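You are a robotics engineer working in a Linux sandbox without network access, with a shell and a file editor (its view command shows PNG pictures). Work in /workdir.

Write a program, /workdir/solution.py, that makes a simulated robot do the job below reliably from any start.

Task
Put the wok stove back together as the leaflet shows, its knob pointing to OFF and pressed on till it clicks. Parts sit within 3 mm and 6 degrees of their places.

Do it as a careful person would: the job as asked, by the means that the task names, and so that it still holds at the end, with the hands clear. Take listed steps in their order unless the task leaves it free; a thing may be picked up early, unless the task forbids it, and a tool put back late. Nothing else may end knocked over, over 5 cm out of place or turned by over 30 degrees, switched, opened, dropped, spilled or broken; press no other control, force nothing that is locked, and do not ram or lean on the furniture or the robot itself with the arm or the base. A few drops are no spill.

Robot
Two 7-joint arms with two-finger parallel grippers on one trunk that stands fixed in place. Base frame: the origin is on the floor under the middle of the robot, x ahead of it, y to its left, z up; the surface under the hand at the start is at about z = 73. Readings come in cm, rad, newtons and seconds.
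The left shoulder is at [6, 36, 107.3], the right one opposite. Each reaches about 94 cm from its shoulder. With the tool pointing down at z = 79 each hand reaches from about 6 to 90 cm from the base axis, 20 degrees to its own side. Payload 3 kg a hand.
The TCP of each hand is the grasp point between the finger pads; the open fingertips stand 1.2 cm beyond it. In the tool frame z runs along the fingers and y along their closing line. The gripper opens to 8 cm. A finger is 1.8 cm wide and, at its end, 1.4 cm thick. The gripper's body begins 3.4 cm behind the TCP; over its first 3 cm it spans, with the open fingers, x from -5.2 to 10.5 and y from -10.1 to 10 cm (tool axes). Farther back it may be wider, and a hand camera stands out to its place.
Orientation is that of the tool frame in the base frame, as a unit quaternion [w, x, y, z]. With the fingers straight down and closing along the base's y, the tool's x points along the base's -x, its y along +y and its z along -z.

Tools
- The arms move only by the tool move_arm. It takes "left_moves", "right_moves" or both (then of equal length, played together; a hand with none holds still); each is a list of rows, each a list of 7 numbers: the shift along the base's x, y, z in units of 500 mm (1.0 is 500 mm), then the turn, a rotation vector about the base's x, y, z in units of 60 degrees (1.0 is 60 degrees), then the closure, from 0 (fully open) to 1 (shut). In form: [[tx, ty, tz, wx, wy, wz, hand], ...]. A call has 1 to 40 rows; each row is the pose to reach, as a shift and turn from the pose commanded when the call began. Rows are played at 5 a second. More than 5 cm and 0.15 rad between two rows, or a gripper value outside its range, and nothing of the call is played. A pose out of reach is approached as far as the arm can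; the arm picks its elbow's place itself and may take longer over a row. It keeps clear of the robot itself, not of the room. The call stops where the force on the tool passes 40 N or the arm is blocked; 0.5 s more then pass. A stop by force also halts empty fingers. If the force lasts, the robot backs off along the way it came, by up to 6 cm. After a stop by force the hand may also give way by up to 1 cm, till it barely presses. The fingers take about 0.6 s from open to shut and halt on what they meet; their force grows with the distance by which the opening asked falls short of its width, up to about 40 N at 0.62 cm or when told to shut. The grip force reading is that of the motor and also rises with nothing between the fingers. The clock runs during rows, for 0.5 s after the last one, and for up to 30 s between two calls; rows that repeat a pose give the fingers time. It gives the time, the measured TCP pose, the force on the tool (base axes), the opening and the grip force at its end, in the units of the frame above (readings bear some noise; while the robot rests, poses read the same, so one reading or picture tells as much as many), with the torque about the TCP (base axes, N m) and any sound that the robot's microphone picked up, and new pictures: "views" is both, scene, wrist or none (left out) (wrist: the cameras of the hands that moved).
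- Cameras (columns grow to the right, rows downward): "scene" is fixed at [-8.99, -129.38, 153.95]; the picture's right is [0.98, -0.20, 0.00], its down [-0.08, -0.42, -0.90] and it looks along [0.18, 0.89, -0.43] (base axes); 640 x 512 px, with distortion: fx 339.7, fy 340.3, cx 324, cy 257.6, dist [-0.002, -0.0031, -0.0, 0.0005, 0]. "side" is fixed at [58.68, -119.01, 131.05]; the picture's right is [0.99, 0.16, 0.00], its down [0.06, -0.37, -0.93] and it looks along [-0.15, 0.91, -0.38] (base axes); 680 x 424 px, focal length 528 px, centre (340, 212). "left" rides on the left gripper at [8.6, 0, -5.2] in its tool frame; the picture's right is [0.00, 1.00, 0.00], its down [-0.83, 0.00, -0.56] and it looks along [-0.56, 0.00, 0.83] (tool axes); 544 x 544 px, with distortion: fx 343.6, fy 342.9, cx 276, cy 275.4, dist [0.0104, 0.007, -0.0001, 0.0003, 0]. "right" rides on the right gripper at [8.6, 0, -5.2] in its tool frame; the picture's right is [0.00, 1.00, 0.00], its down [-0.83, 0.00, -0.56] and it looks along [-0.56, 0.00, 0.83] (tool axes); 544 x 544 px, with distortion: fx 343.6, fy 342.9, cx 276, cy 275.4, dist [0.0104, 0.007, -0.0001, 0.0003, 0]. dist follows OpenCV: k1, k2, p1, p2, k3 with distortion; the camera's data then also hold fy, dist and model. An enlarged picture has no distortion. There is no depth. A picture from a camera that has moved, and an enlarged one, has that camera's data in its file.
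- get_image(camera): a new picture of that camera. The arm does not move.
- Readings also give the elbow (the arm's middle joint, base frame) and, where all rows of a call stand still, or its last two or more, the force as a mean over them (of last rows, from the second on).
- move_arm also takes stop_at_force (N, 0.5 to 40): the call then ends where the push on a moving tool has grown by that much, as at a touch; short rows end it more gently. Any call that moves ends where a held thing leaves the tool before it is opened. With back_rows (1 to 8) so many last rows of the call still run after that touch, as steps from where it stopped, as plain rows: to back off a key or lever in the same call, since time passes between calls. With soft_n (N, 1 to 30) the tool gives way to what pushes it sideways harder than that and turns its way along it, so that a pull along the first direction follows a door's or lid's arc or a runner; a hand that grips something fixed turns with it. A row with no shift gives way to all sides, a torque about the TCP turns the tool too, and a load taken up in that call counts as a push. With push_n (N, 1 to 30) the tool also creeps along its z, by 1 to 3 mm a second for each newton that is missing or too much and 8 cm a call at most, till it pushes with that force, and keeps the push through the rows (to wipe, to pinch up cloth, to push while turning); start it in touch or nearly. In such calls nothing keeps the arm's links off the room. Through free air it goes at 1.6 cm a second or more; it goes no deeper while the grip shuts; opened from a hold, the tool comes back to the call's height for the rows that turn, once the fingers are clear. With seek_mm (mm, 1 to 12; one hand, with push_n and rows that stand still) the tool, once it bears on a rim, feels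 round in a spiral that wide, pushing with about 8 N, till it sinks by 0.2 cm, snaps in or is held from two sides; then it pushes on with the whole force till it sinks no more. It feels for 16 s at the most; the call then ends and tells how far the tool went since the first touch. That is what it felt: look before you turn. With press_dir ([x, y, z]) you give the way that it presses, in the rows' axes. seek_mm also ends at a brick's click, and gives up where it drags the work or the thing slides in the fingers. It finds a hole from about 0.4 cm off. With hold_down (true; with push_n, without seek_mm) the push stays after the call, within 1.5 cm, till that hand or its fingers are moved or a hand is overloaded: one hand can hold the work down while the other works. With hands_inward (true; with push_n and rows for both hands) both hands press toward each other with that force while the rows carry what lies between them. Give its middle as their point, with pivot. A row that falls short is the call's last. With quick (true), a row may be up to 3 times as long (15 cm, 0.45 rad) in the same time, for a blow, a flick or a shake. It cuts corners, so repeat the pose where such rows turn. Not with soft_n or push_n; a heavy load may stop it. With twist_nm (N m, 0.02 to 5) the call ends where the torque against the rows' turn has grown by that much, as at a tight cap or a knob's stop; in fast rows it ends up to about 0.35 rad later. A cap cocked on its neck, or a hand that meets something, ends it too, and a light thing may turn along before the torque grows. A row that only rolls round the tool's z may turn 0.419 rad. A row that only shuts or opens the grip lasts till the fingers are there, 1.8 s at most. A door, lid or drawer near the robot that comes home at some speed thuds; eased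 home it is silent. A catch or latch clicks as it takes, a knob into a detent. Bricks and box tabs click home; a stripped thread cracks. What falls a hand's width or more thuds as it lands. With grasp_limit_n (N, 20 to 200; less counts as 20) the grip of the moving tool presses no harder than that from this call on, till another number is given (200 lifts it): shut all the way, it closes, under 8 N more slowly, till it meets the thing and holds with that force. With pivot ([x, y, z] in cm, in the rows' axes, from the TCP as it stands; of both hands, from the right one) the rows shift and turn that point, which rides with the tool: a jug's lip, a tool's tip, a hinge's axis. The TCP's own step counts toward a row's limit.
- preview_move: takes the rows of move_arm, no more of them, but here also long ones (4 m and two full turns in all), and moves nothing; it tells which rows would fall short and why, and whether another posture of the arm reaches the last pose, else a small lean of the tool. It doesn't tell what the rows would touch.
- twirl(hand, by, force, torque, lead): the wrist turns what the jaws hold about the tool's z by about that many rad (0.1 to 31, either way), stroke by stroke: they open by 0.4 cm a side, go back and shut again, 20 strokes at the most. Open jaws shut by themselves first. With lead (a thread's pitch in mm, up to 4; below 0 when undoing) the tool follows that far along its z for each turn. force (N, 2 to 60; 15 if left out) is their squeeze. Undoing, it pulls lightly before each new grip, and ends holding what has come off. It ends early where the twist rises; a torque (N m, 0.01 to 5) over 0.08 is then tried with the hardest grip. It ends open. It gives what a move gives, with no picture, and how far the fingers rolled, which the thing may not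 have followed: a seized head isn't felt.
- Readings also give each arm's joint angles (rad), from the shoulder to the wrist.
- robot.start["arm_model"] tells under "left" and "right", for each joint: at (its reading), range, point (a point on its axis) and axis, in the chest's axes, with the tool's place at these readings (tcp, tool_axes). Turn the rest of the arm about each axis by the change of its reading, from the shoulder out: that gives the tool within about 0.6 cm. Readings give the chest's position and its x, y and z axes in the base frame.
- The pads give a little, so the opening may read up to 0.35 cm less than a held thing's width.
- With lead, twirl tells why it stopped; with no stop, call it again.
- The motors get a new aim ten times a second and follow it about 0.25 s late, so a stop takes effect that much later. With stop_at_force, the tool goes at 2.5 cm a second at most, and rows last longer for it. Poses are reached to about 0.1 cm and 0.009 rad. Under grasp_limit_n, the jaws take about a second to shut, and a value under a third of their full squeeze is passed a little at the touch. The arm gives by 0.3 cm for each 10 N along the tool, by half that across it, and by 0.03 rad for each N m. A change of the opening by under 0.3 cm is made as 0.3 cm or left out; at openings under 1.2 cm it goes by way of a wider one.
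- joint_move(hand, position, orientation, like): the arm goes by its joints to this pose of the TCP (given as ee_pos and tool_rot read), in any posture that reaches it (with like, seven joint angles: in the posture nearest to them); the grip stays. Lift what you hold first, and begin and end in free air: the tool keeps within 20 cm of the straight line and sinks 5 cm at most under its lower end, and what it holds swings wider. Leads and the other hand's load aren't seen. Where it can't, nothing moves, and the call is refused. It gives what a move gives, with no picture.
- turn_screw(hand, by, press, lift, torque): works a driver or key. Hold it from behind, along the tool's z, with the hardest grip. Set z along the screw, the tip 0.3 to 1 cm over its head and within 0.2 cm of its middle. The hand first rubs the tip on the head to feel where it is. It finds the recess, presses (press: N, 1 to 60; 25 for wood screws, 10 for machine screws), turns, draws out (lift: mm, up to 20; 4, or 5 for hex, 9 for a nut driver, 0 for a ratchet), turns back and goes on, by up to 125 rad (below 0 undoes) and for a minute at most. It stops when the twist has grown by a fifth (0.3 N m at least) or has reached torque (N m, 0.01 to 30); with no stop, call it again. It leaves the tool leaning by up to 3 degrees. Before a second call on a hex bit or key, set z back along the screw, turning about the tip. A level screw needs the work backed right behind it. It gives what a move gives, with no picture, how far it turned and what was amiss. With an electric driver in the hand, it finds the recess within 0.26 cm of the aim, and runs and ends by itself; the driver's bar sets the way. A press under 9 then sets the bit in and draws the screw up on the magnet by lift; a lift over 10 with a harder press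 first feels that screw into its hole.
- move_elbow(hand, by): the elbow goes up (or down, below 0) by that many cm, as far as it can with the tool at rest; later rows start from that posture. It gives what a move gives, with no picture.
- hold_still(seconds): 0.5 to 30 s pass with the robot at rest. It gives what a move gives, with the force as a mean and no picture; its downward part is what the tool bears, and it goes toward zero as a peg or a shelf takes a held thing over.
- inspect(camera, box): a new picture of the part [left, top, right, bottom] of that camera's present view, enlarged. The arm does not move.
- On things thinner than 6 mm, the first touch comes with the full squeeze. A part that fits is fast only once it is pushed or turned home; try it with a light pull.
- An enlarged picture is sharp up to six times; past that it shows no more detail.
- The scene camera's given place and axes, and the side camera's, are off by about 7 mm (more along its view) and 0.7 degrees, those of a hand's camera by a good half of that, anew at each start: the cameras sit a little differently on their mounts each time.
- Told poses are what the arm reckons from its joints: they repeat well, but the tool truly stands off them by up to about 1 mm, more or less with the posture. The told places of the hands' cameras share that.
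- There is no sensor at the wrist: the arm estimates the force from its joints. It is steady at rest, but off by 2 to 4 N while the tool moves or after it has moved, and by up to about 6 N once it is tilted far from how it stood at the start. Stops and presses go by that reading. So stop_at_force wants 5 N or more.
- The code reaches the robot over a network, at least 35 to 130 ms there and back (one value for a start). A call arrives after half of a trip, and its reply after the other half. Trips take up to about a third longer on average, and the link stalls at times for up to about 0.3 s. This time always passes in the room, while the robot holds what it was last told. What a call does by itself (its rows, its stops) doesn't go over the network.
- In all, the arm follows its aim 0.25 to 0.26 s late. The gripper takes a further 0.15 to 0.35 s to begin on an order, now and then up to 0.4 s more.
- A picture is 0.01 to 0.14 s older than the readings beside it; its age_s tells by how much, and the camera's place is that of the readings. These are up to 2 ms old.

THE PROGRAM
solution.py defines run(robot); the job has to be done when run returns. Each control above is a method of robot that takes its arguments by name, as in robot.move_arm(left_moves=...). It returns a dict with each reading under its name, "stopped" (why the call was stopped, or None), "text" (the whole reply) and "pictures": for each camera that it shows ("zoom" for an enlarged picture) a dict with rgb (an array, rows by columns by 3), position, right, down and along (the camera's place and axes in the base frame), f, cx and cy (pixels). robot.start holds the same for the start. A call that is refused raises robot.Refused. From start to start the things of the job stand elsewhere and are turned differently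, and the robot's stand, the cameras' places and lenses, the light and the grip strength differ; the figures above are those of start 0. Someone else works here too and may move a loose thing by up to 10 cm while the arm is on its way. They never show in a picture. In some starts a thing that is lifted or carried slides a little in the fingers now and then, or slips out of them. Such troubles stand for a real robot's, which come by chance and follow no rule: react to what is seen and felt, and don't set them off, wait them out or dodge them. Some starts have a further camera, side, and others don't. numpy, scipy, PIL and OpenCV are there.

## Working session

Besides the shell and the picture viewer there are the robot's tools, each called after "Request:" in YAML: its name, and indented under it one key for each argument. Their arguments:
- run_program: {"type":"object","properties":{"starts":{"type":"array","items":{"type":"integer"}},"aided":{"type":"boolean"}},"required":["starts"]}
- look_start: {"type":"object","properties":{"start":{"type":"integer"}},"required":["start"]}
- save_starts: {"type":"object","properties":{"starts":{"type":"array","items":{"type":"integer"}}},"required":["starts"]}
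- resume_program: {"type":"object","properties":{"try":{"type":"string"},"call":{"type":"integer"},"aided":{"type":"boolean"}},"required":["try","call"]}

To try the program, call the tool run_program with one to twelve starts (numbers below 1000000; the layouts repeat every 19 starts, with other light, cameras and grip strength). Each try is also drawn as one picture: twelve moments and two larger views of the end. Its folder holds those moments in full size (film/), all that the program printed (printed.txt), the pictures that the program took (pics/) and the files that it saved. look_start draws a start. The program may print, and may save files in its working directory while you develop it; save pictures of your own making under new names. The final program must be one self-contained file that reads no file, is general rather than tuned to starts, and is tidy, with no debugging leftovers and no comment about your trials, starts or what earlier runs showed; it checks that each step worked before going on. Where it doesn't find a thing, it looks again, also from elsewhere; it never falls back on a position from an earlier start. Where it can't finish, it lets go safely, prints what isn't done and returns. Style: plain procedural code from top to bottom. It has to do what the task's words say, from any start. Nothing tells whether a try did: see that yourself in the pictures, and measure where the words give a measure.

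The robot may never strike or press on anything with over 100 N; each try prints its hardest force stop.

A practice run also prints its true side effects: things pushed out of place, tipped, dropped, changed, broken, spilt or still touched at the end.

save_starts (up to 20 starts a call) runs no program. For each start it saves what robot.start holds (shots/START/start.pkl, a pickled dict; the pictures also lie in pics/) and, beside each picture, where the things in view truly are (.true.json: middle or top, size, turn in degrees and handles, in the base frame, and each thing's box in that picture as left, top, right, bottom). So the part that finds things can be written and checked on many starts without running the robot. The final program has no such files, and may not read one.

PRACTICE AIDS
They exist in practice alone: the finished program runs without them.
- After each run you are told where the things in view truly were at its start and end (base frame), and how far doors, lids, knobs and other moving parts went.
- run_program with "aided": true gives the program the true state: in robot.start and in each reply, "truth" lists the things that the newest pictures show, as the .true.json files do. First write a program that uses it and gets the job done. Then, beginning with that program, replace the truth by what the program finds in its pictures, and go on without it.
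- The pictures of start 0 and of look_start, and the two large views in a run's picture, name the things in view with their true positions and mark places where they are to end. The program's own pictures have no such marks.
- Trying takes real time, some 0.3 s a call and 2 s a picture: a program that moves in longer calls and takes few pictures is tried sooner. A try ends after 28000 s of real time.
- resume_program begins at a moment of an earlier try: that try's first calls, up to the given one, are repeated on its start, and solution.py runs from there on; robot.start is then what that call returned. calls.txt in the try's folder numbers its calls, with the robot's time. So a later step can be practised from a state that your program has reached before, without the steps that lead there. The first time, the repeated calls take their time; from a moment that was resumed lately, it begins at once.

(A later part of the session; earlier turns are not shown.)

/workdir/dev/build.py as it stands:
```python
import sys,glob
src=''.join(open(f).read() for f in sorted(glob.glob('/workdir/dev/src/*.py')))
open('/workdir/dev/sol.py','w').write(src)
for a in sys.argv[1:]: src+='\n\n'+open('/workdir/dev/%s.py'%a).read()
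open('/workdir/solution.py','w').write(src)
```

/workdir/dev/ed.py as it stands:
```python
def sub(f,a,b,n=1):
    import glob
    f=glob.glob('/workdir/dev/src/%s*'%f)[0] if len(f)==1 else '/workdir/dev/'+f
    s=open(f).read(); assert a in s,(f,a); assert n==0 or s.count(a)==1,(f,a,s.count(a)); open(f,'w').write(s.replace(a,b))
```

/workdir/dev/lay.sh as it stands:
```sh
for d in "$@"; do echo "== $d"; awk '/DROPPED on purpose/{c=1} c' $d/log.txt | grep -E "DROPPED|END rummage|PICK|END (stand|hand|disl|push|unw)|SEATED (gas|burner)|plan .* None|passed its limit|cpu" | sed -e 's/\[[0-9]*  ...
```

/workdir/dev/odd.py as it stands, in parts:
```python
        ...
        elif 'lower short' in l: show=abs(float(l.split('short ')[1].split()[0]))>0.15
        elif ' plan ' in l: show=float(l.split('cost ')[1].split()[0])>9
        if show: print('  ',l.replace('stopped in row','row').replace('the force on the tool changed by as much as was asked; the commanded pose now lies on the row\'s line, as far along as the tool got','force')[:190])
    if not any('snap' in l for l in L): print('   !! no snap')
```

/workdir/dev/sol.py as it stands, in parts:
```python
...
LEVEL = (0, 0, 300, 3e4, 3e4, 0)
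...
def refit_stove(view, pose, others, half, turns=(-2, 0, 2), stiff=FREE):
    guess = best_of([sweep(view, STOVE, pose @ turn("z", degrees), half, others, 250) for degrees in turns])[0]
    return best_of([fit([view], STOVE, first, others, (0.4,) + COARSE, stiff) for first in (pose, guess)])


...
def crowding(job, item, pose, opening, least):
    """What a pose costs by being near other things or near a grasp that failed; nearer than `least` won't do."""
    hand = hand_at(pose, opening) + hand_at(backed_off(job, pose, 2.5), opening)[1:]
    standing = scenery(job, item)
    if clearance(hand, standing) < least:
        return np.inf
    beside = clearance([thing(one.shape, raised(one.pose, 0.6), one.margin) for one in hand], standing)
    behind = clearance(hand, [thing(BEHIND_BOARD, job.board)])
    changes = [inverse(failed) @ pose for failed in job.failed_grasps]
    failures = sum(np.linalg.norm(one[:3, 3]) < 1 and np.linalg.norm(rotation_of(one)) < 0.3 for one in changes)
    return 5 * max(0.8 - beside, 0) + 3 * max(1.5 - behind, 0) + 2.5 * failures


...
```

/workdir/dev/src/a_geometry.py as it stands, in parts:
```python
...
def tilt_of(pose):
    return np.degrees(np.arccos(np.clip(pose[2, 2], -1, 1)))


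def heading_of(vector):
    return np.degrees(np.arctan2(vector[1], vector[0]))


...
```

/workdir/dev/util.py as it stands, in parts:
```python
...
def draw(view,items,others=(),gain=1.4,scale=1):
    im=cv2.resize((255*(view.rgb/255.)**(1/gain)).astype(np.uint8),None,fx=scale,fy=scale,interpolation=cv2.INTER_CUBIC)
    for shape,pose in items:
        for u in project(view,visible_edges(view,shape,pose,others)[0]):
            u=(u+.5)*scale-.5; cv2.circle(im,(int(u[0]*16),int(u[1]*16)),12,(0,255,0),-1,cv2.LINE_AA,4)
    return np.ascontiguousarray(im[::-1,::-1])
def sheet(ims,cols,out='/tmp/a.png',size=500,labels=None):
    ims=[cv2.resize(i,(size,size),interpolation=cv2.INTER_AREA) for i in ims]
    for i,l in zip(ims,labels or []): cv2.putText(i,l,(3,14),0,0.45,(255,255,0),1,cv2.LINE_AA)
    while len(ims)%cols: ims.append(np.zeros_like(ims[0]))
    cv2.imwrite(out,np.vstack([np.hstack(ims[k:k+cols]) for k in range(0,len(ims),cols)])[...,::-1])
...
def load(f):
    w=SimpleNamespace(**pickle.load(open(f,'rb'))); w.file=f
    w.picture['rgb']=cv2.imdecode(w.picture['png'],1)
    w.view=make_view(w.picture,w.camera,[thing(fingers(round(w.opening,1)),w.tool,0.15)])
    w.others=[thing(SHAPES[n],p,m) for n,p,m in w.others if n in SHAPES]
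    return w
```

```bash
cd /workdir/runs && sh ../dev/lay.sh 067_start20 067_start22 067_start30; grep -E " stove |STOP|DROPPED|unwind" 067_start20/log.txt | sed -n '8,40p' | cut -c1-200
```

```text
== 067_start20
342s DROPPED on purpose crown [60.59 27.64 77.43];380s END rummage crown [60.59 27.64] [60.78 27.84 76.2 ] t90.0 h81.4 11s;403s END unwind None;412s PICK FAILED crown None;427s END unwind None;436s PICK FAILED crown None;455s PICKED crown 4.06;481s NOT SEATED crown [-0.09 -0.42 -0.05] t0.1 h-113.5;509s PICKED crown 3.94;530s SEATED crown [ 0.02 -0.04 -0.02] t0.2 h-113.6;617s PICKED knob 3.76;634s DROPPED on purpose knob [ 59.03 -14.07  77.27];647s END rummage knob [ 59.03 -14.07] [ 58.25 -14.33  75.91] t89.5 h-100.6 8s;675s PICKED knob 3.68;692s END stand_on_board True;719s PICKED knob 3.8;756s SEATED knob [-0.01  0.08 -0.06] t0.7 h0.3;772s cpu 106;

== 067_start22
367s DROPPED on purpose crown [52.24 17.81 77.38];390s END rummage crown [52.24 17.81] [48.47 19.06 73.04] t0.2 h-70.3 5s;412s PICKED crown 3.99;413s DROPPED at [49.25 18.22 87.4 ] t179.7 h-174.8 picked at [48.42 19.07 74.86];428s END rummage crown [49.25 18.22] [48.45 20.27 73.06] t0.3 h6.0 4s;451s PICKED crown 3.96;471s SEATED crown [ 0.   -0.05  0.05] t0.2 h6.1;560s PICKED knob 3.76;577s DROPPED on purpose knob [55.49 17.14 77.34];625s END rummage knob [55.49 17.14] [55.42 17.04 75.76] t89.3 h95.0 19s;625s plan knob None;656s plan knob None;677s END unwind None;686s PICK FAILED knob None;686s plan knob None;704s plan knob None;725s END unwind None;734s PICK FAILED knob None;734s plan knob None;754s plan knob None;778s PICKED knob 3.66;778s END stand_on_board False;797s END stand_on_board True;841s PICKED knob 3.8;875s SEATED knob [-0.01  0.01  0.  ] t0.4 h0.0;897s cpu 183;

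== 067_start30
342s DROPPED on purpose crown [53.15 26.95 77.44];377s END rummage crown [53.15 26.95] [50.05 26.87 76.05] t88.3 h-61.4 11s;377s plan crown None;396s plan crown None;415s PICK FAILED crown None;415s plan crown None;435s END unwind None;443s plan crown None;463s PICKED crown 3.96;490s SEATED crown [0.03 0.04 0.04] t0.1 h-90.0;569s PICKED knob 3.77;588s DROPPED on purpose knob [ 55.7  -12.7   77.27];595s END unwind None;611s END rummage knob [ 55.7 -12.7] [ 55.53 -13.1   76.19] t90.0 h110.6 8s;611s plan knob None;631s plan knob None;651s END unwind None;662s PICK FAILED knob None;662s plan knob None;681s plan knob None;702s END unwind None;712s PICK FAILED knob None;712s plan knob None;734s plan knob None;756s END unwind None;769s PICK FAILED knob None;769s plan knob None;792s plan knob None;812s END unwind None;823s PICK FAILED knob None;823s plan knob None;850s END unwind None;860s plan knob None;885s PICKED knob 3.66;885s END stand_on_board False;903s END stand_on_board True;937s PICKED knob 3.75;966s SEATED knob [ 0.03 -0.06 -0.07] t0.5 h0.7;979s cpu 252;

[181 293s]   stove 0.88 [74.04  2.91 81.15] t0.0 h-0.1 moved [ 0.01 -0.    0.  ]
[209 342s] DROPPED on purpose burner crown [60.59 27.64 77.43]
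[234 398s] BEGIN unwind
[236 403s] END unwind None
[243 422s] BEGIN unwind
[245 427s] END unwind None
[262 464s]   stove 0.71 [74.23  3.3  81.25] t0.0 h0.1 moved [-0.02  0.28  0.  ]
[266 468s]   stove 0.63 [74.24  3.48 81.25] t0.0 h0.1 moved [-0.01  0.47 -0.  ]
[266 468s]   stove 0.66 [74.18  3.43 81.25] t0.0 h0.4 moved [-0.07  0.41 -0.  ]
[268 472s] STOP stopped in row 7 (left hand): the force on the tool changed by as much as was asked; the commanded pose now lies on the row's line, as far along as the tool got {'left': [-1.2, 1.6, 0.
[269 475s] STOP stopped in row 5 (left hand): it sank and bears again, or is held from two sides; the commanded pose is now the measured one {'left': [-2.8, 1.6, 1.4]}
[289 511s]   stove 0.75 [74.21  3.   81.25] t0.0 h0.1 moved [-0.04 -0.01 -0.  ]
[293 515s]   stove 0.80 [74.23  3.01 81.25] t0.0 h0.1 moved [-0.02 -0.   -0.  ]
[318 554s]   stove 0.83 [74.23  2.97 81.25] t0.0 h0.1 moved [-0.02 -0.04 -0.  ]
[322 557s]   stove 0.79 [74.24  2.98 81.25] t0.0 h0.1 moved [-0.01 -0.04 -0.  ]
[351 597s]   stove 0.79 [74.01  2.93 81.15] t0.0 h-0.1 moved [-0.02  0.01 -0.  ]
[369 634s] DROPPED on purpose gas knob [ 59.03 -14.07  77.27]
[390 686s] STOP stopped in row 18 (right hand): the force on the tool changed by as much as was asked; the commanded pose now lies on the row's line, as far along as the tool got {'right': [0.1, -1.5,
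[397 699s]   stove 0.31 [74.26  3.21 81.15] t0.0 h-0.1 moved [ 0.23  0.29 -0.  ]
[397 699s]   stove 0.72 [74.74  3.65 81.15] t0.0 h-3.7 moved [ 0.7   0.73 -0.  ]
[413 728s]   stove 0.77 [74.83  3.66 81.15] t0.0 h-3.7 moved [0.1  0.01 0.  ]
[417 732s]   stove 0.78 [74.83  3.66 81.15] t0.0 h-3.7 moved [ 0.1   0.01 -0.  ]
[423 740s] STOP stopped in row 9 (right hand): the force on the tool changed by as much as was asked; the commanded pose now lies on the row's line, as far along as the tool got {'right': [-0.3, -0.3,
[441 764s]   stove 0.79 [74.75  3.67 81.15] t0.0 h-3.7 moved [ 0.01  0.02 -0.  ]
```

```bash
cd /workdir/runs && awk '/^\[222 /{c=1} /^\[276 /{c=0} c' 067_start20/log.txt | grep -v " NO " | cut -c1-190; echo ...; awk '/^\[369 /{c=1} /^\[397 /{c=0} c' 067_start20/log.txt | grep -v " NO " | cut -c1-170; sed -n '232,246p' 067_start20/calls.txt | cut -c1-200
cd ../dev; cat > t52.py <<'EOF'
from util import *
for f in sorted(glob.glob('/workdir/runs/%s/v*_wide*.pkl'%sys.argv[1])):
    w=load(f); p,s=refit_stove(w.view,w.stove,[],2.0,range(-6,7,2),LEVEL)
    print(f[-28:],w.hand,'%.2f'%s,(p-w.stove)[:3,3],'%.2f'%heading_of(p[:3,0]))
EOF
OMP_NUM_THREADS=1 python3 t52.py 067_start20
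```

```text
...
[369 634s] DROPPED on purpose gas knob [ 59.03 -14.07  77.27]
[375 638s]   measure gas knob [0.29, 0.68, 0.88] OK [ 58.29 -14.29  76.01] t89.5 h-100.7 moved [ 2.95 -0.55  1.32] 135.5deg
[377 647s]   measure gas knob [0.95, 0.64] OK [ 58.25 -14.33  75.91] t89.5 h-100.6 moved [-0.04 -0.04 -0.11] 0.1deg
[377 647s] END rummage gas knob [ 59.03 -14.07] [ 58.25 -14.33  75.91] t89.5 h-100.6 8s
[377 647s] plan gas knob right w3.8 cost 0.0 yaw 172 lean 30 [-0.   -0.    1.84] reach 30.9 (3.3s)
[377 647s] plan gas knob right w3.8 cost 0.0 yaw 172 lean 30 [-0.   -0.    1.84] reach 30.9 (3.9s)
[380 660s]   measure gas knob [0.89, 0.65] OK [ 58.3  -14.36  75.88] t89.1 h-101.9 moved [ 0.05 -0.03 -0.03] 0.5deg
[380 660s] plan gas knob right w3.8 cost 0.0 yaw 171 lean 30 [-0.    0.    1.84] reach 30.8 (4.0s)
[383 668s]   measure gas knob [0.88, 0.65] OK [ 58.36 -14.37  75.89] t89.4 h-101.0 moved [ 0.06 -0.02  0.01] 0.4deg
[387 675s] PICKED gas knob 3.68
[387 675s] BEGIN set_aside
[387 675s] BEGIN stand_on_board
[390 686s] STOP stopped in row 18 (right hand): the force on the tool changed by as much as was asked; the commanded pose now lies on the row's line, as far along as the 
[394 692s] END stand_on_board True
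[394 692s] END set_aside None
[394 692s] BEGIN check_rings
232 393.4 s inspect
233 396.1 s move_arm
234 397.5 s move_arm
235 399.0 s move_arm
236 403.2 s joint_move
237 408.3 s move_arm
238 411.9 s move_arm
239 415.5 s move_arm
240 417.3 s move_arm
241 417.4 s inspect
242 420.5 s move_arm
243 421.7 s move_arm
244 423.3 s move_arm
245 427.4 s joint_move
246 432.3 s move_arm
0/v215_wide_burner_crown.pkl left 0.62 [0.27 0.08 0.  ] 0.03
0/v224_wide_burner_crown.pkl left 0.67 [ 0.36  0.03 -0.  ] -0.01
art20/v371_wide_gas_knob.pkl right 0.65 [ 0.55  0.7  -0.  ] -3.81
```

```bash
cd /workdir/runs && awk '/DROPPED on purpose gas/{c=1} c' 067_start30/log.txt | grep -v " NO " | cut -c1-210 | head -44; echo; grep -A14 "END rummage burner" 067_start20/log.txt | cut -c1-200
```

```text
[335 588s] DROPPED on purpose gas knob [ 55.7  -12.7   77.27]
[336 589s] SHORT right row 2 (row 2: joint 5 at its end (1 is at the shoulder); short by 1.6 cm and 0.052 rad)
[336 589s] BEGIN unwind
[337 590s] SHORT right row 1 (row 1: joint 5 at its end (1 is at the shoulder); short by 2.6 cm and 0.0 rad)
[338 595s] END unwind None
[345 603s]   measure gas knob [0.29, 0.76, 0.5] OK [ 55.51 -13.14  76.28] t90.3 h109.9 moved [-0.57  0.35 -0.89] 52.4deg
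[347 611s]   measure gas knob [0.78, 0.5] OK [ 55.53 -13.1   76.19] t90.0 h110.6 moved [ 0.01  0.05 -0.1 ] 0.3deg
[347 611s] END rummage gas knob [ 55.7 -12.7] [ 55.53 -13.1   76.19] t90.0 h110.6 8s
[347 611s] plan gas knob right w3.8 cost 0.0 yaw 202 lean 30 [0.   0.   1.84] reach 31.5 (2.7s)
[347 611s] plan gas knob None
[347 611s] plan gas knob right w3.8 cost 0.0 yaw 202 lean 30 [0.   0.   1.84] reach 31.5 (2.5s)
[350 631s]   measure gas knob [0.87, 0.64] OK [ 55.23 -13.29  75.91] t89.9 h111.0 moved [-0.29 -0.2  -0.28] 0.2deg
[350 631s] plan gas knob None
[350 631s] plan gas knob right w3.8 cost 0.0 yaw 202 lean 30 [-0.   -0.    1.84] reach 31.6 (2.5s)
[352 645s] SHORT right row 2 (row 2: joint 5 at its end (1 is at the shoulder); short by 0.6 cm and 0.0 rad)
[352 645s] BEGIN unwind
[354 651s] END unwind None
[356 661s] SHORT right row 20 (row 20: joint 5 at its end (1 is at the shoulder); short by 0.4 cm and 0.035 rad)
[357 662s] SHORT right row 1 (row 1: joint 5 at its end (1 is at the shoulder); short by 1.0 cm and 0.087 rad)
[357 662s] PICK FAILED gas knob None
[357 662s] plan gas knob right w3.8 cost 0.0 yaw 202 lean 30 [-0.   -0.    1.84] reach 31.6 (3.8s)
[357 662s] plan gas knob None
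[357 662s] plan gas knob right w3.8 cost 0.0 yaw 202 lean 30 [-0.   -0.    1.84] reach 31.6 (3.5s)
[360 681s]   measure gas knob [0.86, 0.63] OK [ 55.26 -13.34  75.88] t90.0 h110.6 moved [ 0.02 -0.04 -0.02] 0.1deg
[360 681s] plan gas knob None
[360 681s] plan gas knob right w3.8 cost 0.0 yaw 202 lean 30 [0.   0.   1.84] reach 31.6 (3.4s)
[362 696s] SHORT right row 2 (row 2: joint 5 at its end (1 is at the shoulder); short by 1.3 cm and 0.0 rad)
[362 696s] BEGIN unwind
[364 702s] END unwind None
[366 712s] SHORT right row 20 (row 20: joint 5 at its end (1 is at the shoulder); short by 0.5 cm and 0.052 rad)
[367 712s] SHORT right row 1 (row 1: joint 5 at its end (1 is at the shoulder); short by 1.0 cm and 0.087 rad)
[367 712s] PICK FAILED gas knob None
[367 712s] plan gas knob right w3.8 cost 0.0 yaw 202 lean 30 [0.   0.   1.84] reach 31.6 (4.4s)
[367 712s] plan gas knob None
[367 712s] plan gas knob right w3.8 cost 0.0 yaw 202 lean 30 [0.   0.   1.84] reach 31.6 (4.7s)
[370 734s]   measure gas knob [0.88, 0.64] OK [ 55.25 -13.34  75.89] t90.0 h110.7 moved [-0.01 -0.    0.01] 0.0deg
[370 734s] plan gas knob None
[370 734s] plan gas knob right w3.8 cost 0.0 yaw 202 lean 30 [ 0.   -0.    1.84] reach 31.5 (4.6s)
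[372 750s] SHORT right row 3 (row 3: joint 5 at its end (1 is at the shoulder); short by 0.8 cm and 0.0 rad)
[372 750s] BEGIN unwind
[374 756s] END unwind None
[377 769s] SHORT right row 1 (row 1: joint 1, 5 at its end (1 is at the shoulder); short by 0.7 cm and 0.087 rad)
[377 769s] PICK FAILED gas knob None
[377 769s] plan gas knob right w3.8 cost 0.0 yaw 202 lean 30 [ 0.   -0.    1.84] reach 31.5 (4.8s)

[228 380s] END rummage burner crown [60.59 27.64] [60.78 27.84 76.2 ] t90.0 h81.4 11s
[228 380s] plan burner crown left w4.1 cost 0.0 yaw -191 lean 30 [-0.   -0.    2.07] reach 30.5 (0.9s)
[228 380s] plan burner crown left w4.1 cost 0.0 yaw -191 lean 30 [-0.   -0.    2.07] reach 30.5 (1.1s)
[232 393s]   measure burner crown [0.82] OK [60.76 27.98 76.33] t89.9 h83.0 moved [-0.02  0.14  0.13] 0.2deg
[232 393s] plan burner crown left w4.1 cost 0.0 yaw -191 lean 30 [-0.    0.    2.07] reach 30.7 (0.9s)
[234 398s] SHORT left  row 2 (row 2: joint 5 at its end (1 is at the shoulder); short by 2.2 cm and 0.0 rad)
[234 398s] BEGIN unwind
[236 403s] END unwind None
[238 412s] SHORT left  row 15 (row 15: joint 5 at its end (1 is at the shoulder); short by 0.9 cm and 0.087 rad)
[238 412s] PICK FAILED burner crown None
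[238 412s] plan burner crown left w4.1 cost 0.0 yaw -191 lean 30 [0.   0.   3.17] reach 31.6 (1.0s)
[238 412s] plan burner crown left w4.1 cost 0.0 yaw -191 lean 30 [0.   0.   3.17] reach 31.6 (1.2s)
[241 417s]   measure burner crown [0.77] OK [60.77 27.83 76.32] t89.9 h82.8 moved [ 0.01 -0.16 -0.01] 0.1deg
[241 417s] plan burner crown left w4.1 cost 0.0 yaw -191 lean 30 [0.   0.   3.17] reach 31.5 (1.3s)
[243 422s] SHORT left  row 2 (row 2: joint 5 at its end (1 is at the shoulder); short by 2.0 cm and 0.0 rad)
```

```bash
cd /workdir/dev && python3 - <<'EOF'
from ed import sub
sub('f','+ 2.5 * failures\n','+ 2.5 * failures ** 2\n')
sub('odd.py',"        elif ' plan ' in l: show=float(l.split('cost ')[1].split()[0])>9\n","")
sub('odd.py',"if show: print","if show and 'END check_rings True' not in l: print")
EOF
python3 build.py debug; cp -r src src_v13
cat > ends.py <<'EOF'
EOF
rm ends.py; ls /workdir/runs/067_start20 | grep -v "^[dv][0-9]"
```

```text
calls.txt
film
film.png
log.txt
pics
printed.txt
solution.py
```

Request:
run_program:
  starts: [134]

```text
start 134: the program ran to its end; ended at 681 s after 437 calls; force stops 0; side effects: none; picture: runs/068_start134/film.png
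truly, at the start (base frame, cm): drip pan middle [79.8, 38.3, 75.0], turned -118.0 degrees; burner base middle [82.8, -17.5, 76.5], turned -90.0 degrees; flame ring middle [82.8, -30.5, 74.9], turned -90.0 degrees; ring cap middle [68.8, -30.5, 74.9], turned -90.0 degrees; burner crown middle [71.3, -17.5, 75.5], turned -90.0 degrees; centre cap middle [52.3, 2.2, 73.8], turned 167.0 degrees; wok support middle [63.6, 39.0, 78.8], turned 0.0 degrees; wok support middle [63.6, 33.5, 78.8], turned 0.0 degrees; wok support middle [63.6, 28.0, 78.8], turned 0.0 degrees; wok support middle [63.6, 22.5, 78.8], turned 0.0 degrees; gas knob middle [59.2, -33.0, 75.4], turned 15.0 degrees; wok stove middle [72.9, 3.0, 78.6], turned -90.0 degrees; blue draining board middle [72.3, 3.0, 74.5], turned -90.0 degrees; stove leaflet middle [99.3, -27.0, 86.3], turned -90.0 degrees
truly, at the end (base frame, cm): drip pan middle [74.2, 3.0, 82.0], turned -122.0 degrees; burner base middle [74.1, 3.0, 83.6], turned -90.0 degrees; flame ring middle [74.1, 3.1, 84.3], turned -90.0 degrees; ring cap middle [71.8, -1.1, 86.1], turned -94.0 degrees; burner crown middle [74.0, 3.0, 85.5], turned -90.0 degrees; centre cap middle [74.1, 2.9, 86.9], turned 167.0 degrees; wok support middle [67.7, 9.4, 85.8], turned 135.0 degrees; wok support middle [80.5, 9.3, 85.8], turned 45.0 degrees; wok support middle [67.7, -3.3, 85.8], turned -135.0 degrees; wok support middle [80.4, -3.3, 85.8], turned -45.0 degrees; gas knob middle [61.1, 3.0, 82.5], turned -89.0 degrees
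Not done: the ring cap has shifted on its seat. Still to go on: nothing else.
```

```bash
cd /workdir/runs && python3 ../dev/odd.py 068; awk '/plan ring cap/{c=1} c' 068_start134/log.txt | grep -E "ring cap|check_rings|PICKED|SEATED|nudge|STOP" | cut -c1-150; ls 068_start134/film
```

```text
== 068_start134 layout 1 [437 681s] cpu 72
   Not done: the ring cap has shifted on its seat. Still to go on: nothing else.
   [293 460s]   stove 0.47 [73.97  2.95 81.34] t0.0 h0.1 moved [ 0.02 -0.03  0.  ]
   [293 460s]   stove 0.48 [73.99  2.95 81.34] t0.0 h0.1 moved [ 0.04 -0.03  0.  ]
   [425 661s]   measure ring cap [0.31, 0.34] NO [73.71  3.4  84.37] t5.3 h0.2 moved [-0.35  0.43  0.03] 5.3deg
   [428 664s]   measure ring cap [0.31, 0.33] NO [73.56  2.31 84.44] t0.7 h-0.3 moved [-0.51 -0.7   0.1 ] 0.7deg
   [430 669s]   stove 0.55 [74.08  2.98 81.24] t0.0 h0.0 moved [-0.03 -0.02 -0.  ]
   [430 669s]   stove 0.55 [74.08  2.99 81.24] t0.0 h0.0 moved [-0.02 -0.02 -0.  ]
   [431 669s]   measure ring cap [0.34, 0.36] NO [73.47  3.91 84.7 ] t4.1 h0.4 moved [-0.61  0.92  0.36] 4.1deg
   [434 672s]   measure ring cap [0.33, 0.33] NO [73.69  3.41 84.38] t5.6 h0.2 moved [-0.38  0.43  0.04] 5.6deg
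   [434 672s] END check_rings False
[163 264s] plan ring cap right w2.4 cost 0.0 yaw 45 lean 0 [ 2.96 -2.96  1.65] reach 13.9 (0.4s)
[163 264s] plan ring cap right w2.4 cost 0.0 yaw 45 lean 0 [-2.96  2.96  1.65] reach 19.1 (1.6s)
[166 272s]   measure ring cap [0.75] OK [ 68.82 -30.52  74.22] t0.2 h0.2 moved [-0.07  0.07  0.06] 0.1deg
[166 272s] plan ring cap right w2.4 cost 0.0 yaw 45 lean 0 [-2.96  2.96  1.45] reach 19.2 (1.6s)
[169 278s]   measure ring cap [0.78] OK [ 68.81 -30.5   74.24] t0.2 h1.6 moved [-0.01  0.02  0.02] 0.2deg
[173 285s] PICKED ring cap 2.38
[177 292s]   measure ring cap [0.75] OK [74.07  2.95 87.12] t0.1 h1.6 moved [ 0.02 -0.06  0.03] 0.1deg
[181 296s]   measure ring cap [0.78] OK [74.06  2.95 86.05] t0.0 h1.6 moved [0.01 0.03 0.01] 0.0deg
[193 310s]   measure ring cap [0.78] OK [74.1   3.05 84.33] t0.2 h1.5 moved [-0.01 -0.03  0.09] 0.1deg
[193 310s] SEATED ring cap [ 0.01  0.03 -0.01] t0.2 h1.5
[203 328s] PICKED burner crown 3.96
[222 350s] SEATED burner crown [0.04 0.03 0.06] t0.4 h0.2
[235 378s] PICKED centre cap 4.54
[266 412s] SEATED centre cap [0.04 0.06 0.01] t0.2 h-0.1
[266 412s] BEGIN check_rings
[272 425s]   measure ring cap [0.73] OK [74.03  3.04 84.33] t0.1 h1.3 moved [-0.01  0.06 -0.01] 0.0deg
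[272 425s] SEATED ring cap [-0.01  0.06 -0.01] t0.0 h1.2
[272 425s] END check_rings True
[284 450s] PICKED wok support 0.99
[300 474s] SEATED wok support [ 0.01 -0.02  0.  ] t0.0 h-0.1
[311 492s] PICKED wok support 0.99
[330 518s] SEATED wok support [-0.04 -0.02  0.  ] t0.0 h-0.0
[340 534s] PICKED wok support 0.99
[357 558s] SEATED wok support [ 0.01 -0.05 -0.  ] t0.0 h0.1
[368 577s] PICKED wok support 0.99
[384 600s] SEATED wok support [ 0.01 -0.04  0.  ] t0.0 h0.5
[397 627s] PICKED gas knob 3.79
[422 658s] SEATED gas knob [-0.04 -0.03 -0.08] t0.5 h1.0
[422 658s] BEGIN check_rings
[425 661s]   measure ring cap [0.31, 0.34] NO [73.71  3.4  84.37] t5.3 h0.2 moved [-0.35  0.43  0.03] 5.3deg
[428 664s]   measure ring cap [0.31, 0.33] NO [73.56  2.31 84.44] t0.7 h-0.3 moved [-0.51 -0.7   0.1 ] 0.7deg
[431 669s]   measure ring cap [0.34, 0.36] NO [73.47  3.91 84.7 ] t4.1 h0.4 moved [-0.61  0.92  0.36] 4.1deg
[434 672s]   measure ring cap [0.33, 0.33] NO [73.69  3.41 84.38] t5.6 h0.2 moved [-0.38  0.43  0.04] 5.6deg
[434 672s] END check_rings False
00_0s.png
01_26s.png
02_63s.png
03_89s.png
04_117s.png
05_169s.png
06_214s.png
07_298s.png
08_374s.png
09_466s.png
10_641s.png
11_681s.png
```

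View /workdir/runs/068_start134/film.png

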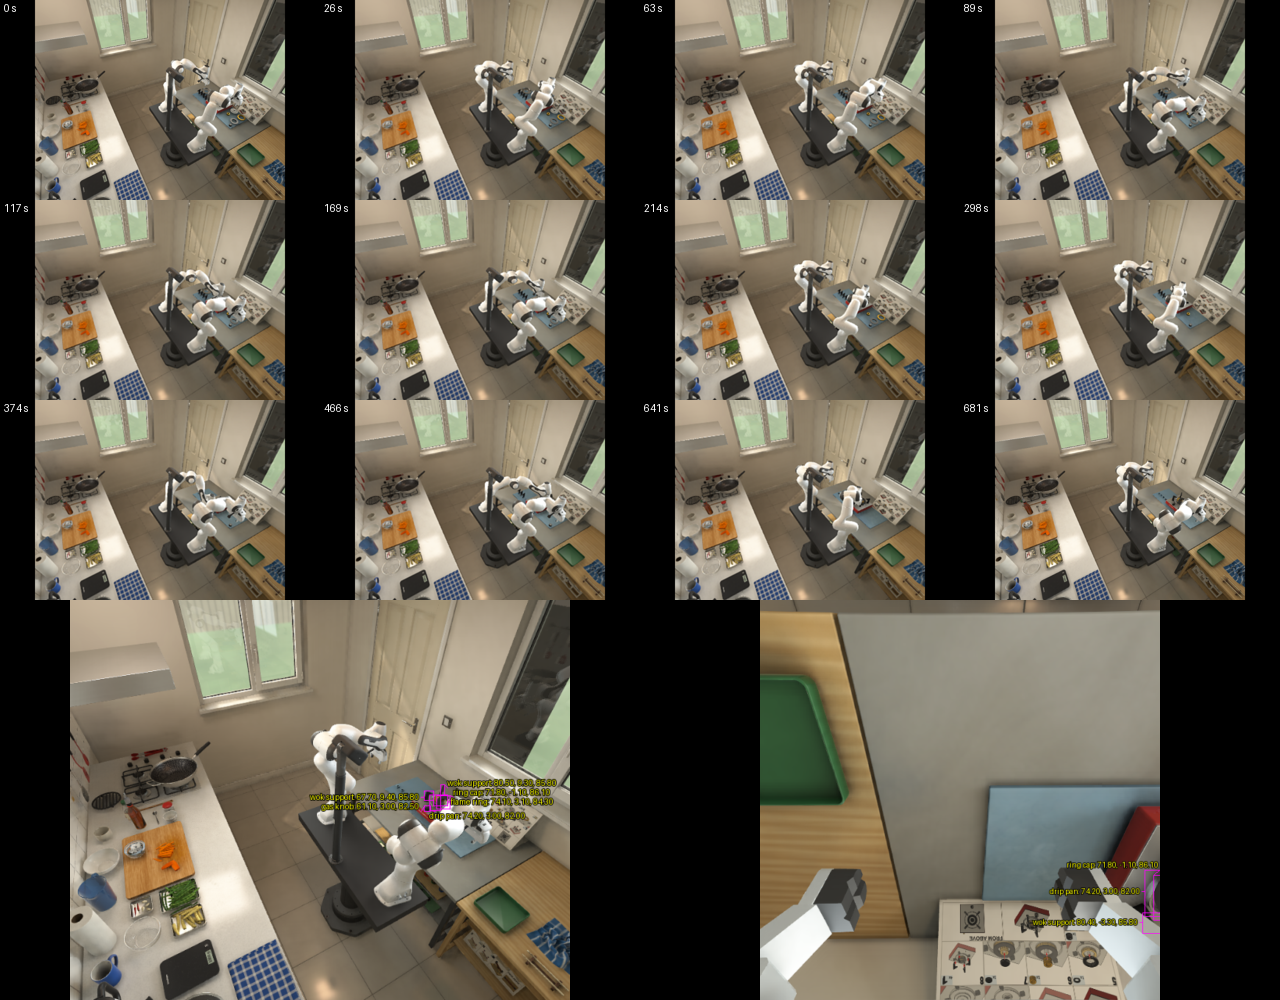

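```bash
cd /workdir/dev && python3 - <<'EOF'
from util import *
fs=[f for f in sorted(glob.glob('/workdir/runs/068_start134/v*.pkl')) if int(f.split('/v')[1][:3])>=271 and ('stove' in f or 'ring' in f)]
print([f.split('/v')[1][:8] for f in fs])
ims=[];lab=[]
for f in fs[:20]:
    w=load(f); ims.append(draw(w.view,[],w.others,1.5)); lab.append(f.split('/v')[1][:8]+w.hand)
sheet(ims,5,size=300,labels=lab)
EOF
```

```text
['271_stov', '272_ring', '289_stov', '293_stov', '315_stov', '319_stov', '345_stov', '349_stov', '373_stov', '377_stov', '402_stov', '406_stov', '424_stov', '425_ring', '427_stov', '428_ring', '430_stov', '431_ring', '433_stov', '434_ring']
```

View /tmp/a.png

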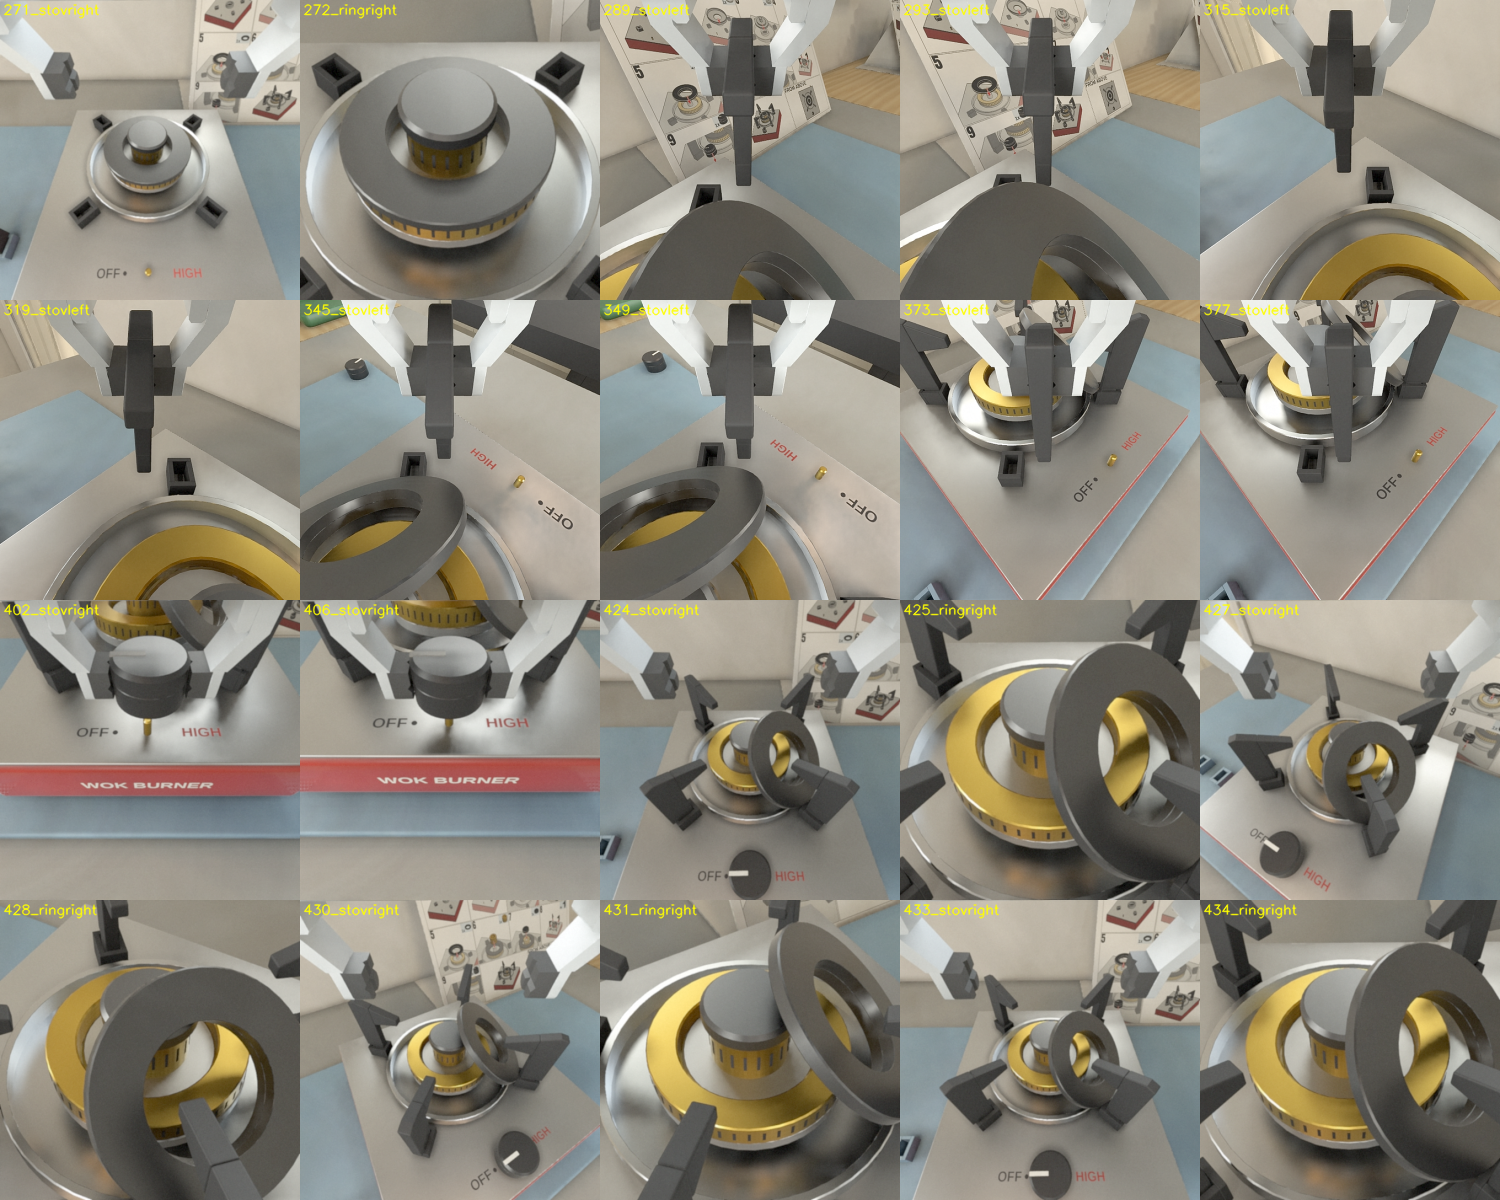

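```bash
cd /workdir/runs && awk '/^\[272 /{c=1} /^\[301 /{c=0} c' 068_start134/log.txt | cut -c1-170; sed -n '272,290p' 068_start134/calls.txt | tr '\n' ';'; ls 068_start134/pics | sed -n '1,3p'; ls 068_start134/pics | wc -l; cd ../dev; python3 - <<'EOF'
from util import *
ims=[];lab=[]
for f in sorted(glob.glob('/workdir/runs/068_start134/v2[78]*_wok*.pkl')):
    w=load(f); ims.append(draw(w.view,[],w.others,1.5)); lab.append(f.split('/v')[1][:8]+w.hand); print(f[-22:],w.tool[:3,3],w.pose[:3,3],'%.0f'%tilt_of(w.tool),w.camera[:3,3])
ims.append(cv2.imread('/workdir/runs/068_start134/film/09_466s.png')[150:330,250:430,::-1][...]); lab.append('466')
sheet(ims,4,size=380,labels=lab)
EOF
```

```text
[272 425s]   measure ring cap [0.73] OK [74.03  3.04 84.33] t0.1 h1.3 moved [-0.01  0.06 -0.01] 0.0deg
[272 425s] SEATED ring cap [-0.01  0.06 -0.01] t0.0 h1.2
[272 425s] END check_rings True
[272 425s] plan wok support left w1.0 cost 0.0 yaw 0 lean 0 [0. 0. 7.] reach 20.3 (0.0s)
[272 425s] plan wok support left w1.0 cost 0.0 yaw 0 lean 20 [0.   0.   7.24] reach 26.0 (0.7s)
[277 438s]   measure wok support [0.87] OK [64.65 22.47 74.34] t0.0 h0.1 moved [ 0.08  0.06 -0.  ] 0.0deg
[277 438s] plan wok support left w1.0 cost 0.0 yaw 0 lean 20 [0.   0.   7.24] reach 26.0 (0.8s)
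[280 443s]   measure wok support [0.82] OK [64.63 22.5  74.34] t0.0 h0.1 moved [-0.02  0.03  0.  ] 0.0deg
[284 450s] PICKED wok support 0.99
[288 457s]   measure wok support [0.87] OK [79.3  -6.46 85.04] t0.6 h-45.2 moved [ 0.07 -0.22 -0.  ] 0.5deg
[289 457s]   stove 0.68 [73.95  2.96 81.34] t0.0 h0.1 moved [-0.01 -0.02  0.  ]
[292 460s]   measure wok support [0.83] OK [79.23 -6.27 84.15] t0.2 h-45.3 moved [ 0.04 -0.04  0.02] 0.2deg
[293 460s]   stove 0.47 [73.97  2.95 81.34] t0.0 h0.1 moved [ 0.02 -0.03  0.  ]
[293 460s]   stove 0.48 [73.99  2.95 81.34] t0.0 h0.1 moved [ 0.04 -0.03  0.  ]
[295 466s] lower short 0.06 off [ 0.06 -0.    0.07] yaw -45 reach 1.6
[300 474s]   measure wok support [0.75] OK [81.17 -4.23 81.34] t0.0 h-44.9 moved [-0.01 -0.02  0.  ] 0.0deg
[300 474s] SEATED wok support [ 0.01 -0.02  0.  ] t0.0 h-0.1
[300 474s] plan wok support left w1.0 cost 0.0 yaw 0 lean 0 [-0.  0.  7.] reach 21.8 (0.0s)
[300 474s] plan wok support left w1.0 cost 0.0 yaw 0 lean 10 [0.   0.   7.14] reach 25.0 (0.2s)
[304 480s]   measure wok support [0.85] OK [64.62 33.43 74.34] t0.0 h0.2 moved [ 0.08  0.02 -0.  ] 0.0deg
[304 480s] plan wok support left w1.0 cost 0.0 yaw 0 lean 10 [-0.   -0.    7.14] reach 25.0 (0.2s)
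[307 485s]   measure wok support [0.84] OK [64.65 33.46 74.34] t0.0 h0.3 moved [0.03 0.03 0.  ] 0.0deg
[311 492s] PICKED wok support 0.99
[314 497s]   measure wok support [0.84] OK [79.16 12.2  85.17] t0.5 h45.0 moved [-0.04  0.05  0.03] 0.5deg
[315 497s]   stove 0.86 [73.95  2.92 81.34] t0.0 h0.1 moved [ 0.   -0.06  0.  ]
[318 501s]   measure wok support [0.85] OK [79.15 12.14 84.12] t0.1 h44.9 moved [ 0.01  0.01 -0.02] 0.2deg
[319 501s]   stove 0.87 [73.98  2.92 81.34] t0.0 h0.1 moved [ 0.03 -0.06  0.  ]
[325 511s] lower short 0.10 off [-0.01 -0.05  0.1 ] yaw 45 reach 2.5
[330 518s]   measure wok support [0.82] OK [81.16 10.1  81.34] t0.0 h45.1 moved [-0.01 -0.04  0.  ] 0.0deg
[330 518s] SEATED wok support [-0.04 -0.02  0.  ] t0.0 h-0.0
[330 518s] plan wok support left w1.0 cost 0.0 yaw 0 lean 0 [0. 0. 7.] reach 21.3 (0.0s)
[330 518s] plan wok support left w1.0 cost 0.0 yaw 0 lean 0 [0. 0. 7.] reach 21.3 (0.1s)
[333 523s]   measure wok support [0.85] OK [64.63 27.95 74.34] t0.0 h0.1 moved [0.08 0.04 0.  ] 0.0deg
[333 523s] plan wok support left w1.0 cost 0.0 yaw 0 lean 0 [-0.  0.  7.] reach 21.2 (0.0s)
[336 527s]   measure wok support [0.86] OK [64.64 27.96 74.34] t0.0 h0.2 moved [0.02 0.01 0.  ] 0.0deg
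[340 534s] PICKED wok support 0.99
[344 542s]   measure wok support [0.85] OK [64.65 -2.51 85.13] t0.4 h-134.8 moved [-0.13 -0.23  0.02] 0.3deg
[345 542s]   stove 0.62 [73.98  2.99 81.34] t0.0 h0.1 moved [0.03 0.01 0.  ]
[345 542s]   stove 0.64 [74.    2.96 81.34] t0.0 h-0.1 moved [ 0.05 -0.02 -0.  ]
[348 545s]   measure wok support [0.84] OK [64.81 -2.25 84.08] t0.1 h-134.7 moved [ 0.02 -0.02  0.  ] 0.1deg
[349 545s]   stove 0.67 [74.01  3.   81.34] t0.0 h0.1 moved [ 0.06  0.02 -0.  ]
[352 552s] lower short 0.03 off [-0.01  0.03  0.03] yaw -135 reach 7.8
[357 558s]   measure wok support [0.86] OK [66.77 -4.2  81.34] t0.0 h-134.8 moved [-0.04  0.03 -0.  ] 0.0deg
[357 558s] SEATED wok support [ 0.01 -0.05 -0.  ] t0.0 h0.1
[357 558s] plan wok support left w1.0 cost 0.0 yaw 1 lean 0 [0. 0. 7.] reach 21.8 (0.0s)
[357 558s] plan wok support left w1.0 cost 0.0 yaw -179 lean 0 [0. 0. 7.] reach 21.8 (0.1s)
[361 566s]   measure wok support [0.78] OK [64.63 38.94 74.34] t0.0 h0.1 moved [ 0.1   0.03 -0.  ] 0.0deg
[361 566s] plan wok support left w1.0 cost 0.0 yaw -180 lean 0 [ 0. -0.  7.] reach 21.7 (0.1s)
[364 570s]   measure wok support [0.81] OK [64.63 38.94 74.34] t0.0 h0.1 moved [-0.  0. -0.] 0.0deg
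[368 577s] PICKED wok support 0.99
[372 585s]   measure wok support [0.82] OK [64.62  8.21 85.14] t0.3 h134.9 moved [-0.19 -0.04  0.01] 0.4deg
[373 585s]   stove 0.73 [74.    3.01 81.34] t0.0 h0.1 moved [0.05 0.03 0.  ]
[376 588s]   measure wok support [0.84] OK [64.76  8.26 84.17] t0.4 h135.3 moved [-0.   -0.02 -0.01] 0.3deg
[377 588s]   stove 0.74 [73.98  3.   81.34] t0.0 h0.1 moved [0.03 0.02 0.  ]
[379 595s] lower short 0.03 off [ 0.   -0.02  0.03] yaw -44 reach 14.4
[384 600s]   measure wok support [0.85] OK [66.78 10.24 81.34] t0.0 h135.6 moved [0.02 0.04 0.  ] 0.0deg
[384 600s] SEATED wok support [ 0.01 -0.04  0.  ] t0.0 h0.5
[384 600s] plan gas knob right w3.8 cost 0.0 yaw 5 lean 0 [0.  0.  1.9] reach 26.2 (0.8s)
[384 600s] plan gas knob right w3.8 cost 0.0 yaw 105 lean 0 [0.  0.  1.9] reach 26.2 (1.7s)
[390 615s]   measure gas knob [0.87] OK [ 59.19 -32.94  74.19] t0.4 h-165.4 moved [-0.09  0.17  0.1 ] 0.7deg
[390 615s] plan gas knob right w3.8 cost 0.0 yaw 105 lean 0 [0.   0.   1.55] reach 26.1 (0.6s)
[393 620s]   measure gas knob [0.81] OK [ 59.18 -32.94  74.2 ] t0.5 h-165.4 moved [-0.01 -0.    0.02] 0.2deg
[397 627s] PICKED gas knob 3.79
[401 635s]   measure gas knob [0.75] OK [61.03  2.86 84.79] t0.4 h90.1 moved [ 0.04 -0.02  0.03] 0.3deg
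[402 635s]   stove 0.70 [74.15  3.   81.24] t0.0 h0.1 moved [0.04 0.   0.  ]
[405 638s]   measure gas knob [0.75] OK [61.12  2.96 83.66] t0.2 h89.7 moved [-0.03 -0.    0.04] 0.1deg
[406 638s]   stove 0.64 [74.13  3.03 81.24] t0.0 h0.0 moved [0.02 0.03 0.  ]
[406 638s]   stove 0.67 [74.11  3.   81.24] t0.0 h-0.3 moved [ 0. -0.  0.]
[416 651s] SOUND heard snap
[417 652s] press [0.05 0.01 0.09][-2.1 -1.6 14.8] [ 0.02 -0.06 -0.02][-3.5 -2.9 18.6] [ 0.02 -0.05 -0.02][-2.4  1.8  0.4] 5
[417 652s] lower short -0.02 off [-0.05 -0.03 -0.01] yaw 1 reach 13.0
[422 658s]   measure gas knob [0.84] OK [61.15  2.98 81.26] t0.5 h91.1 moved [ 0.01  0.02 -0.05] 0.3deg
[422 658s] SEATED gas knob [-0.04 -0.03 -0.08] t0.5 h1.0
[422 658s] BEGIN check_rings
[424 661s]   stove 0.63 [74.06  2.97 81.24] t0.0 h0.0 moved [-0.05 -0.03 -0.  ]
[424 661s]   stove 0.62 [74.06  2.97 81.24] t0.0 h0.0 moved [-0.05 -0.03 -0.  ]
[425 661s]   measure ring cap [0.31, 0.34] NO [73.71  3.4  84.37] t5.3 h0.2 moved [-0.35  0.43  0.03] 5.3deg
[427 664s]   stove 0.61 [74.07  3.01 81.24] t0.0 h0.1 moved [-0.03  0.01 -0.  ]
[427 664s]   stove 0.63 [74.08  3.   81.24] t0.0 h0.3 moved [-0.03  0.   -0.  ]
[428 664s]   measure ring cap [0.31, 0.33] NO [73.56  2.31 84.44] t0.7 h-0.3 moved [-0.51 -0.7   0.1 ] 0.7deg
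[430 669s]   stove 0.55 [74.08  2.98 81.24] t0.0 h0.0 moved [-0.03 -0.02 -0.  ]
[430 669s]   stove 0.55 [74.08  2.99 81.24] t0.0 h0.0 moved [-0.02 -0.02 -0.  ]
[431 669s]   measure ring cap [0.34, 0.36] NO [73.47  3.91 84.7 ] t4.1 h0.4 moved [-0.61  0.92  0.36] 4.1deg
[433 672s]   stove 0.61 [74.07  2.98 81.24] t0.0 h0.0 moved [-0.03 -0.03 -0.  ]
[433 672s]   stove 0.61 [74.07  2.98 81.24] t0.0 h0.0 moved [-0.04 -0.03 -0.  ]
[434 672s]   measure ring cap [0.33, 0.33] NO [73.69  3.41 84.38] t5.6 h0.2 moved [-0.38  0.43  0.04] 5.6deg
[434 672s] END check_rings False
[437 681s] cpu 72
272 425.1 s inspect;273 427.3 s move_arm;274 431.9 s move_arm;275 433.4 s move_arm;276 437.6 s move_arm;277 437.7 s inspect;278 440.5 s move_arm;279 442.7 s move_arm;280 442.8 s inspect;281 444.2 s move_arm;282 446.5 s move_arm;283 448.1 s move_arm;284 449.8 s move_arm;285 454.7 s move_arm;286 455.6 s move_arm;287 456.6 s move_arm;288 456.6 s inspect;289 457.1 s inspect;290 459.1 s move_arm;000_left.json
000_left.png
000_right.json
240
4/v277_wok_support.pkl [64.56 22.39 92.59] [64.65 22.47 74.34] 160 [54.97 22.07 94.78]
4/v280_wok_support.pkl [64.59 22.47 85.62] [64.63 22.5  74.34] 160 [55.01 22.18 87.78]
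4/v288_wok_support.pkl [79.2  -6.23 92.29] [79.3  -6.46 85.04] 160 [72.22  0.25 94.45]
```

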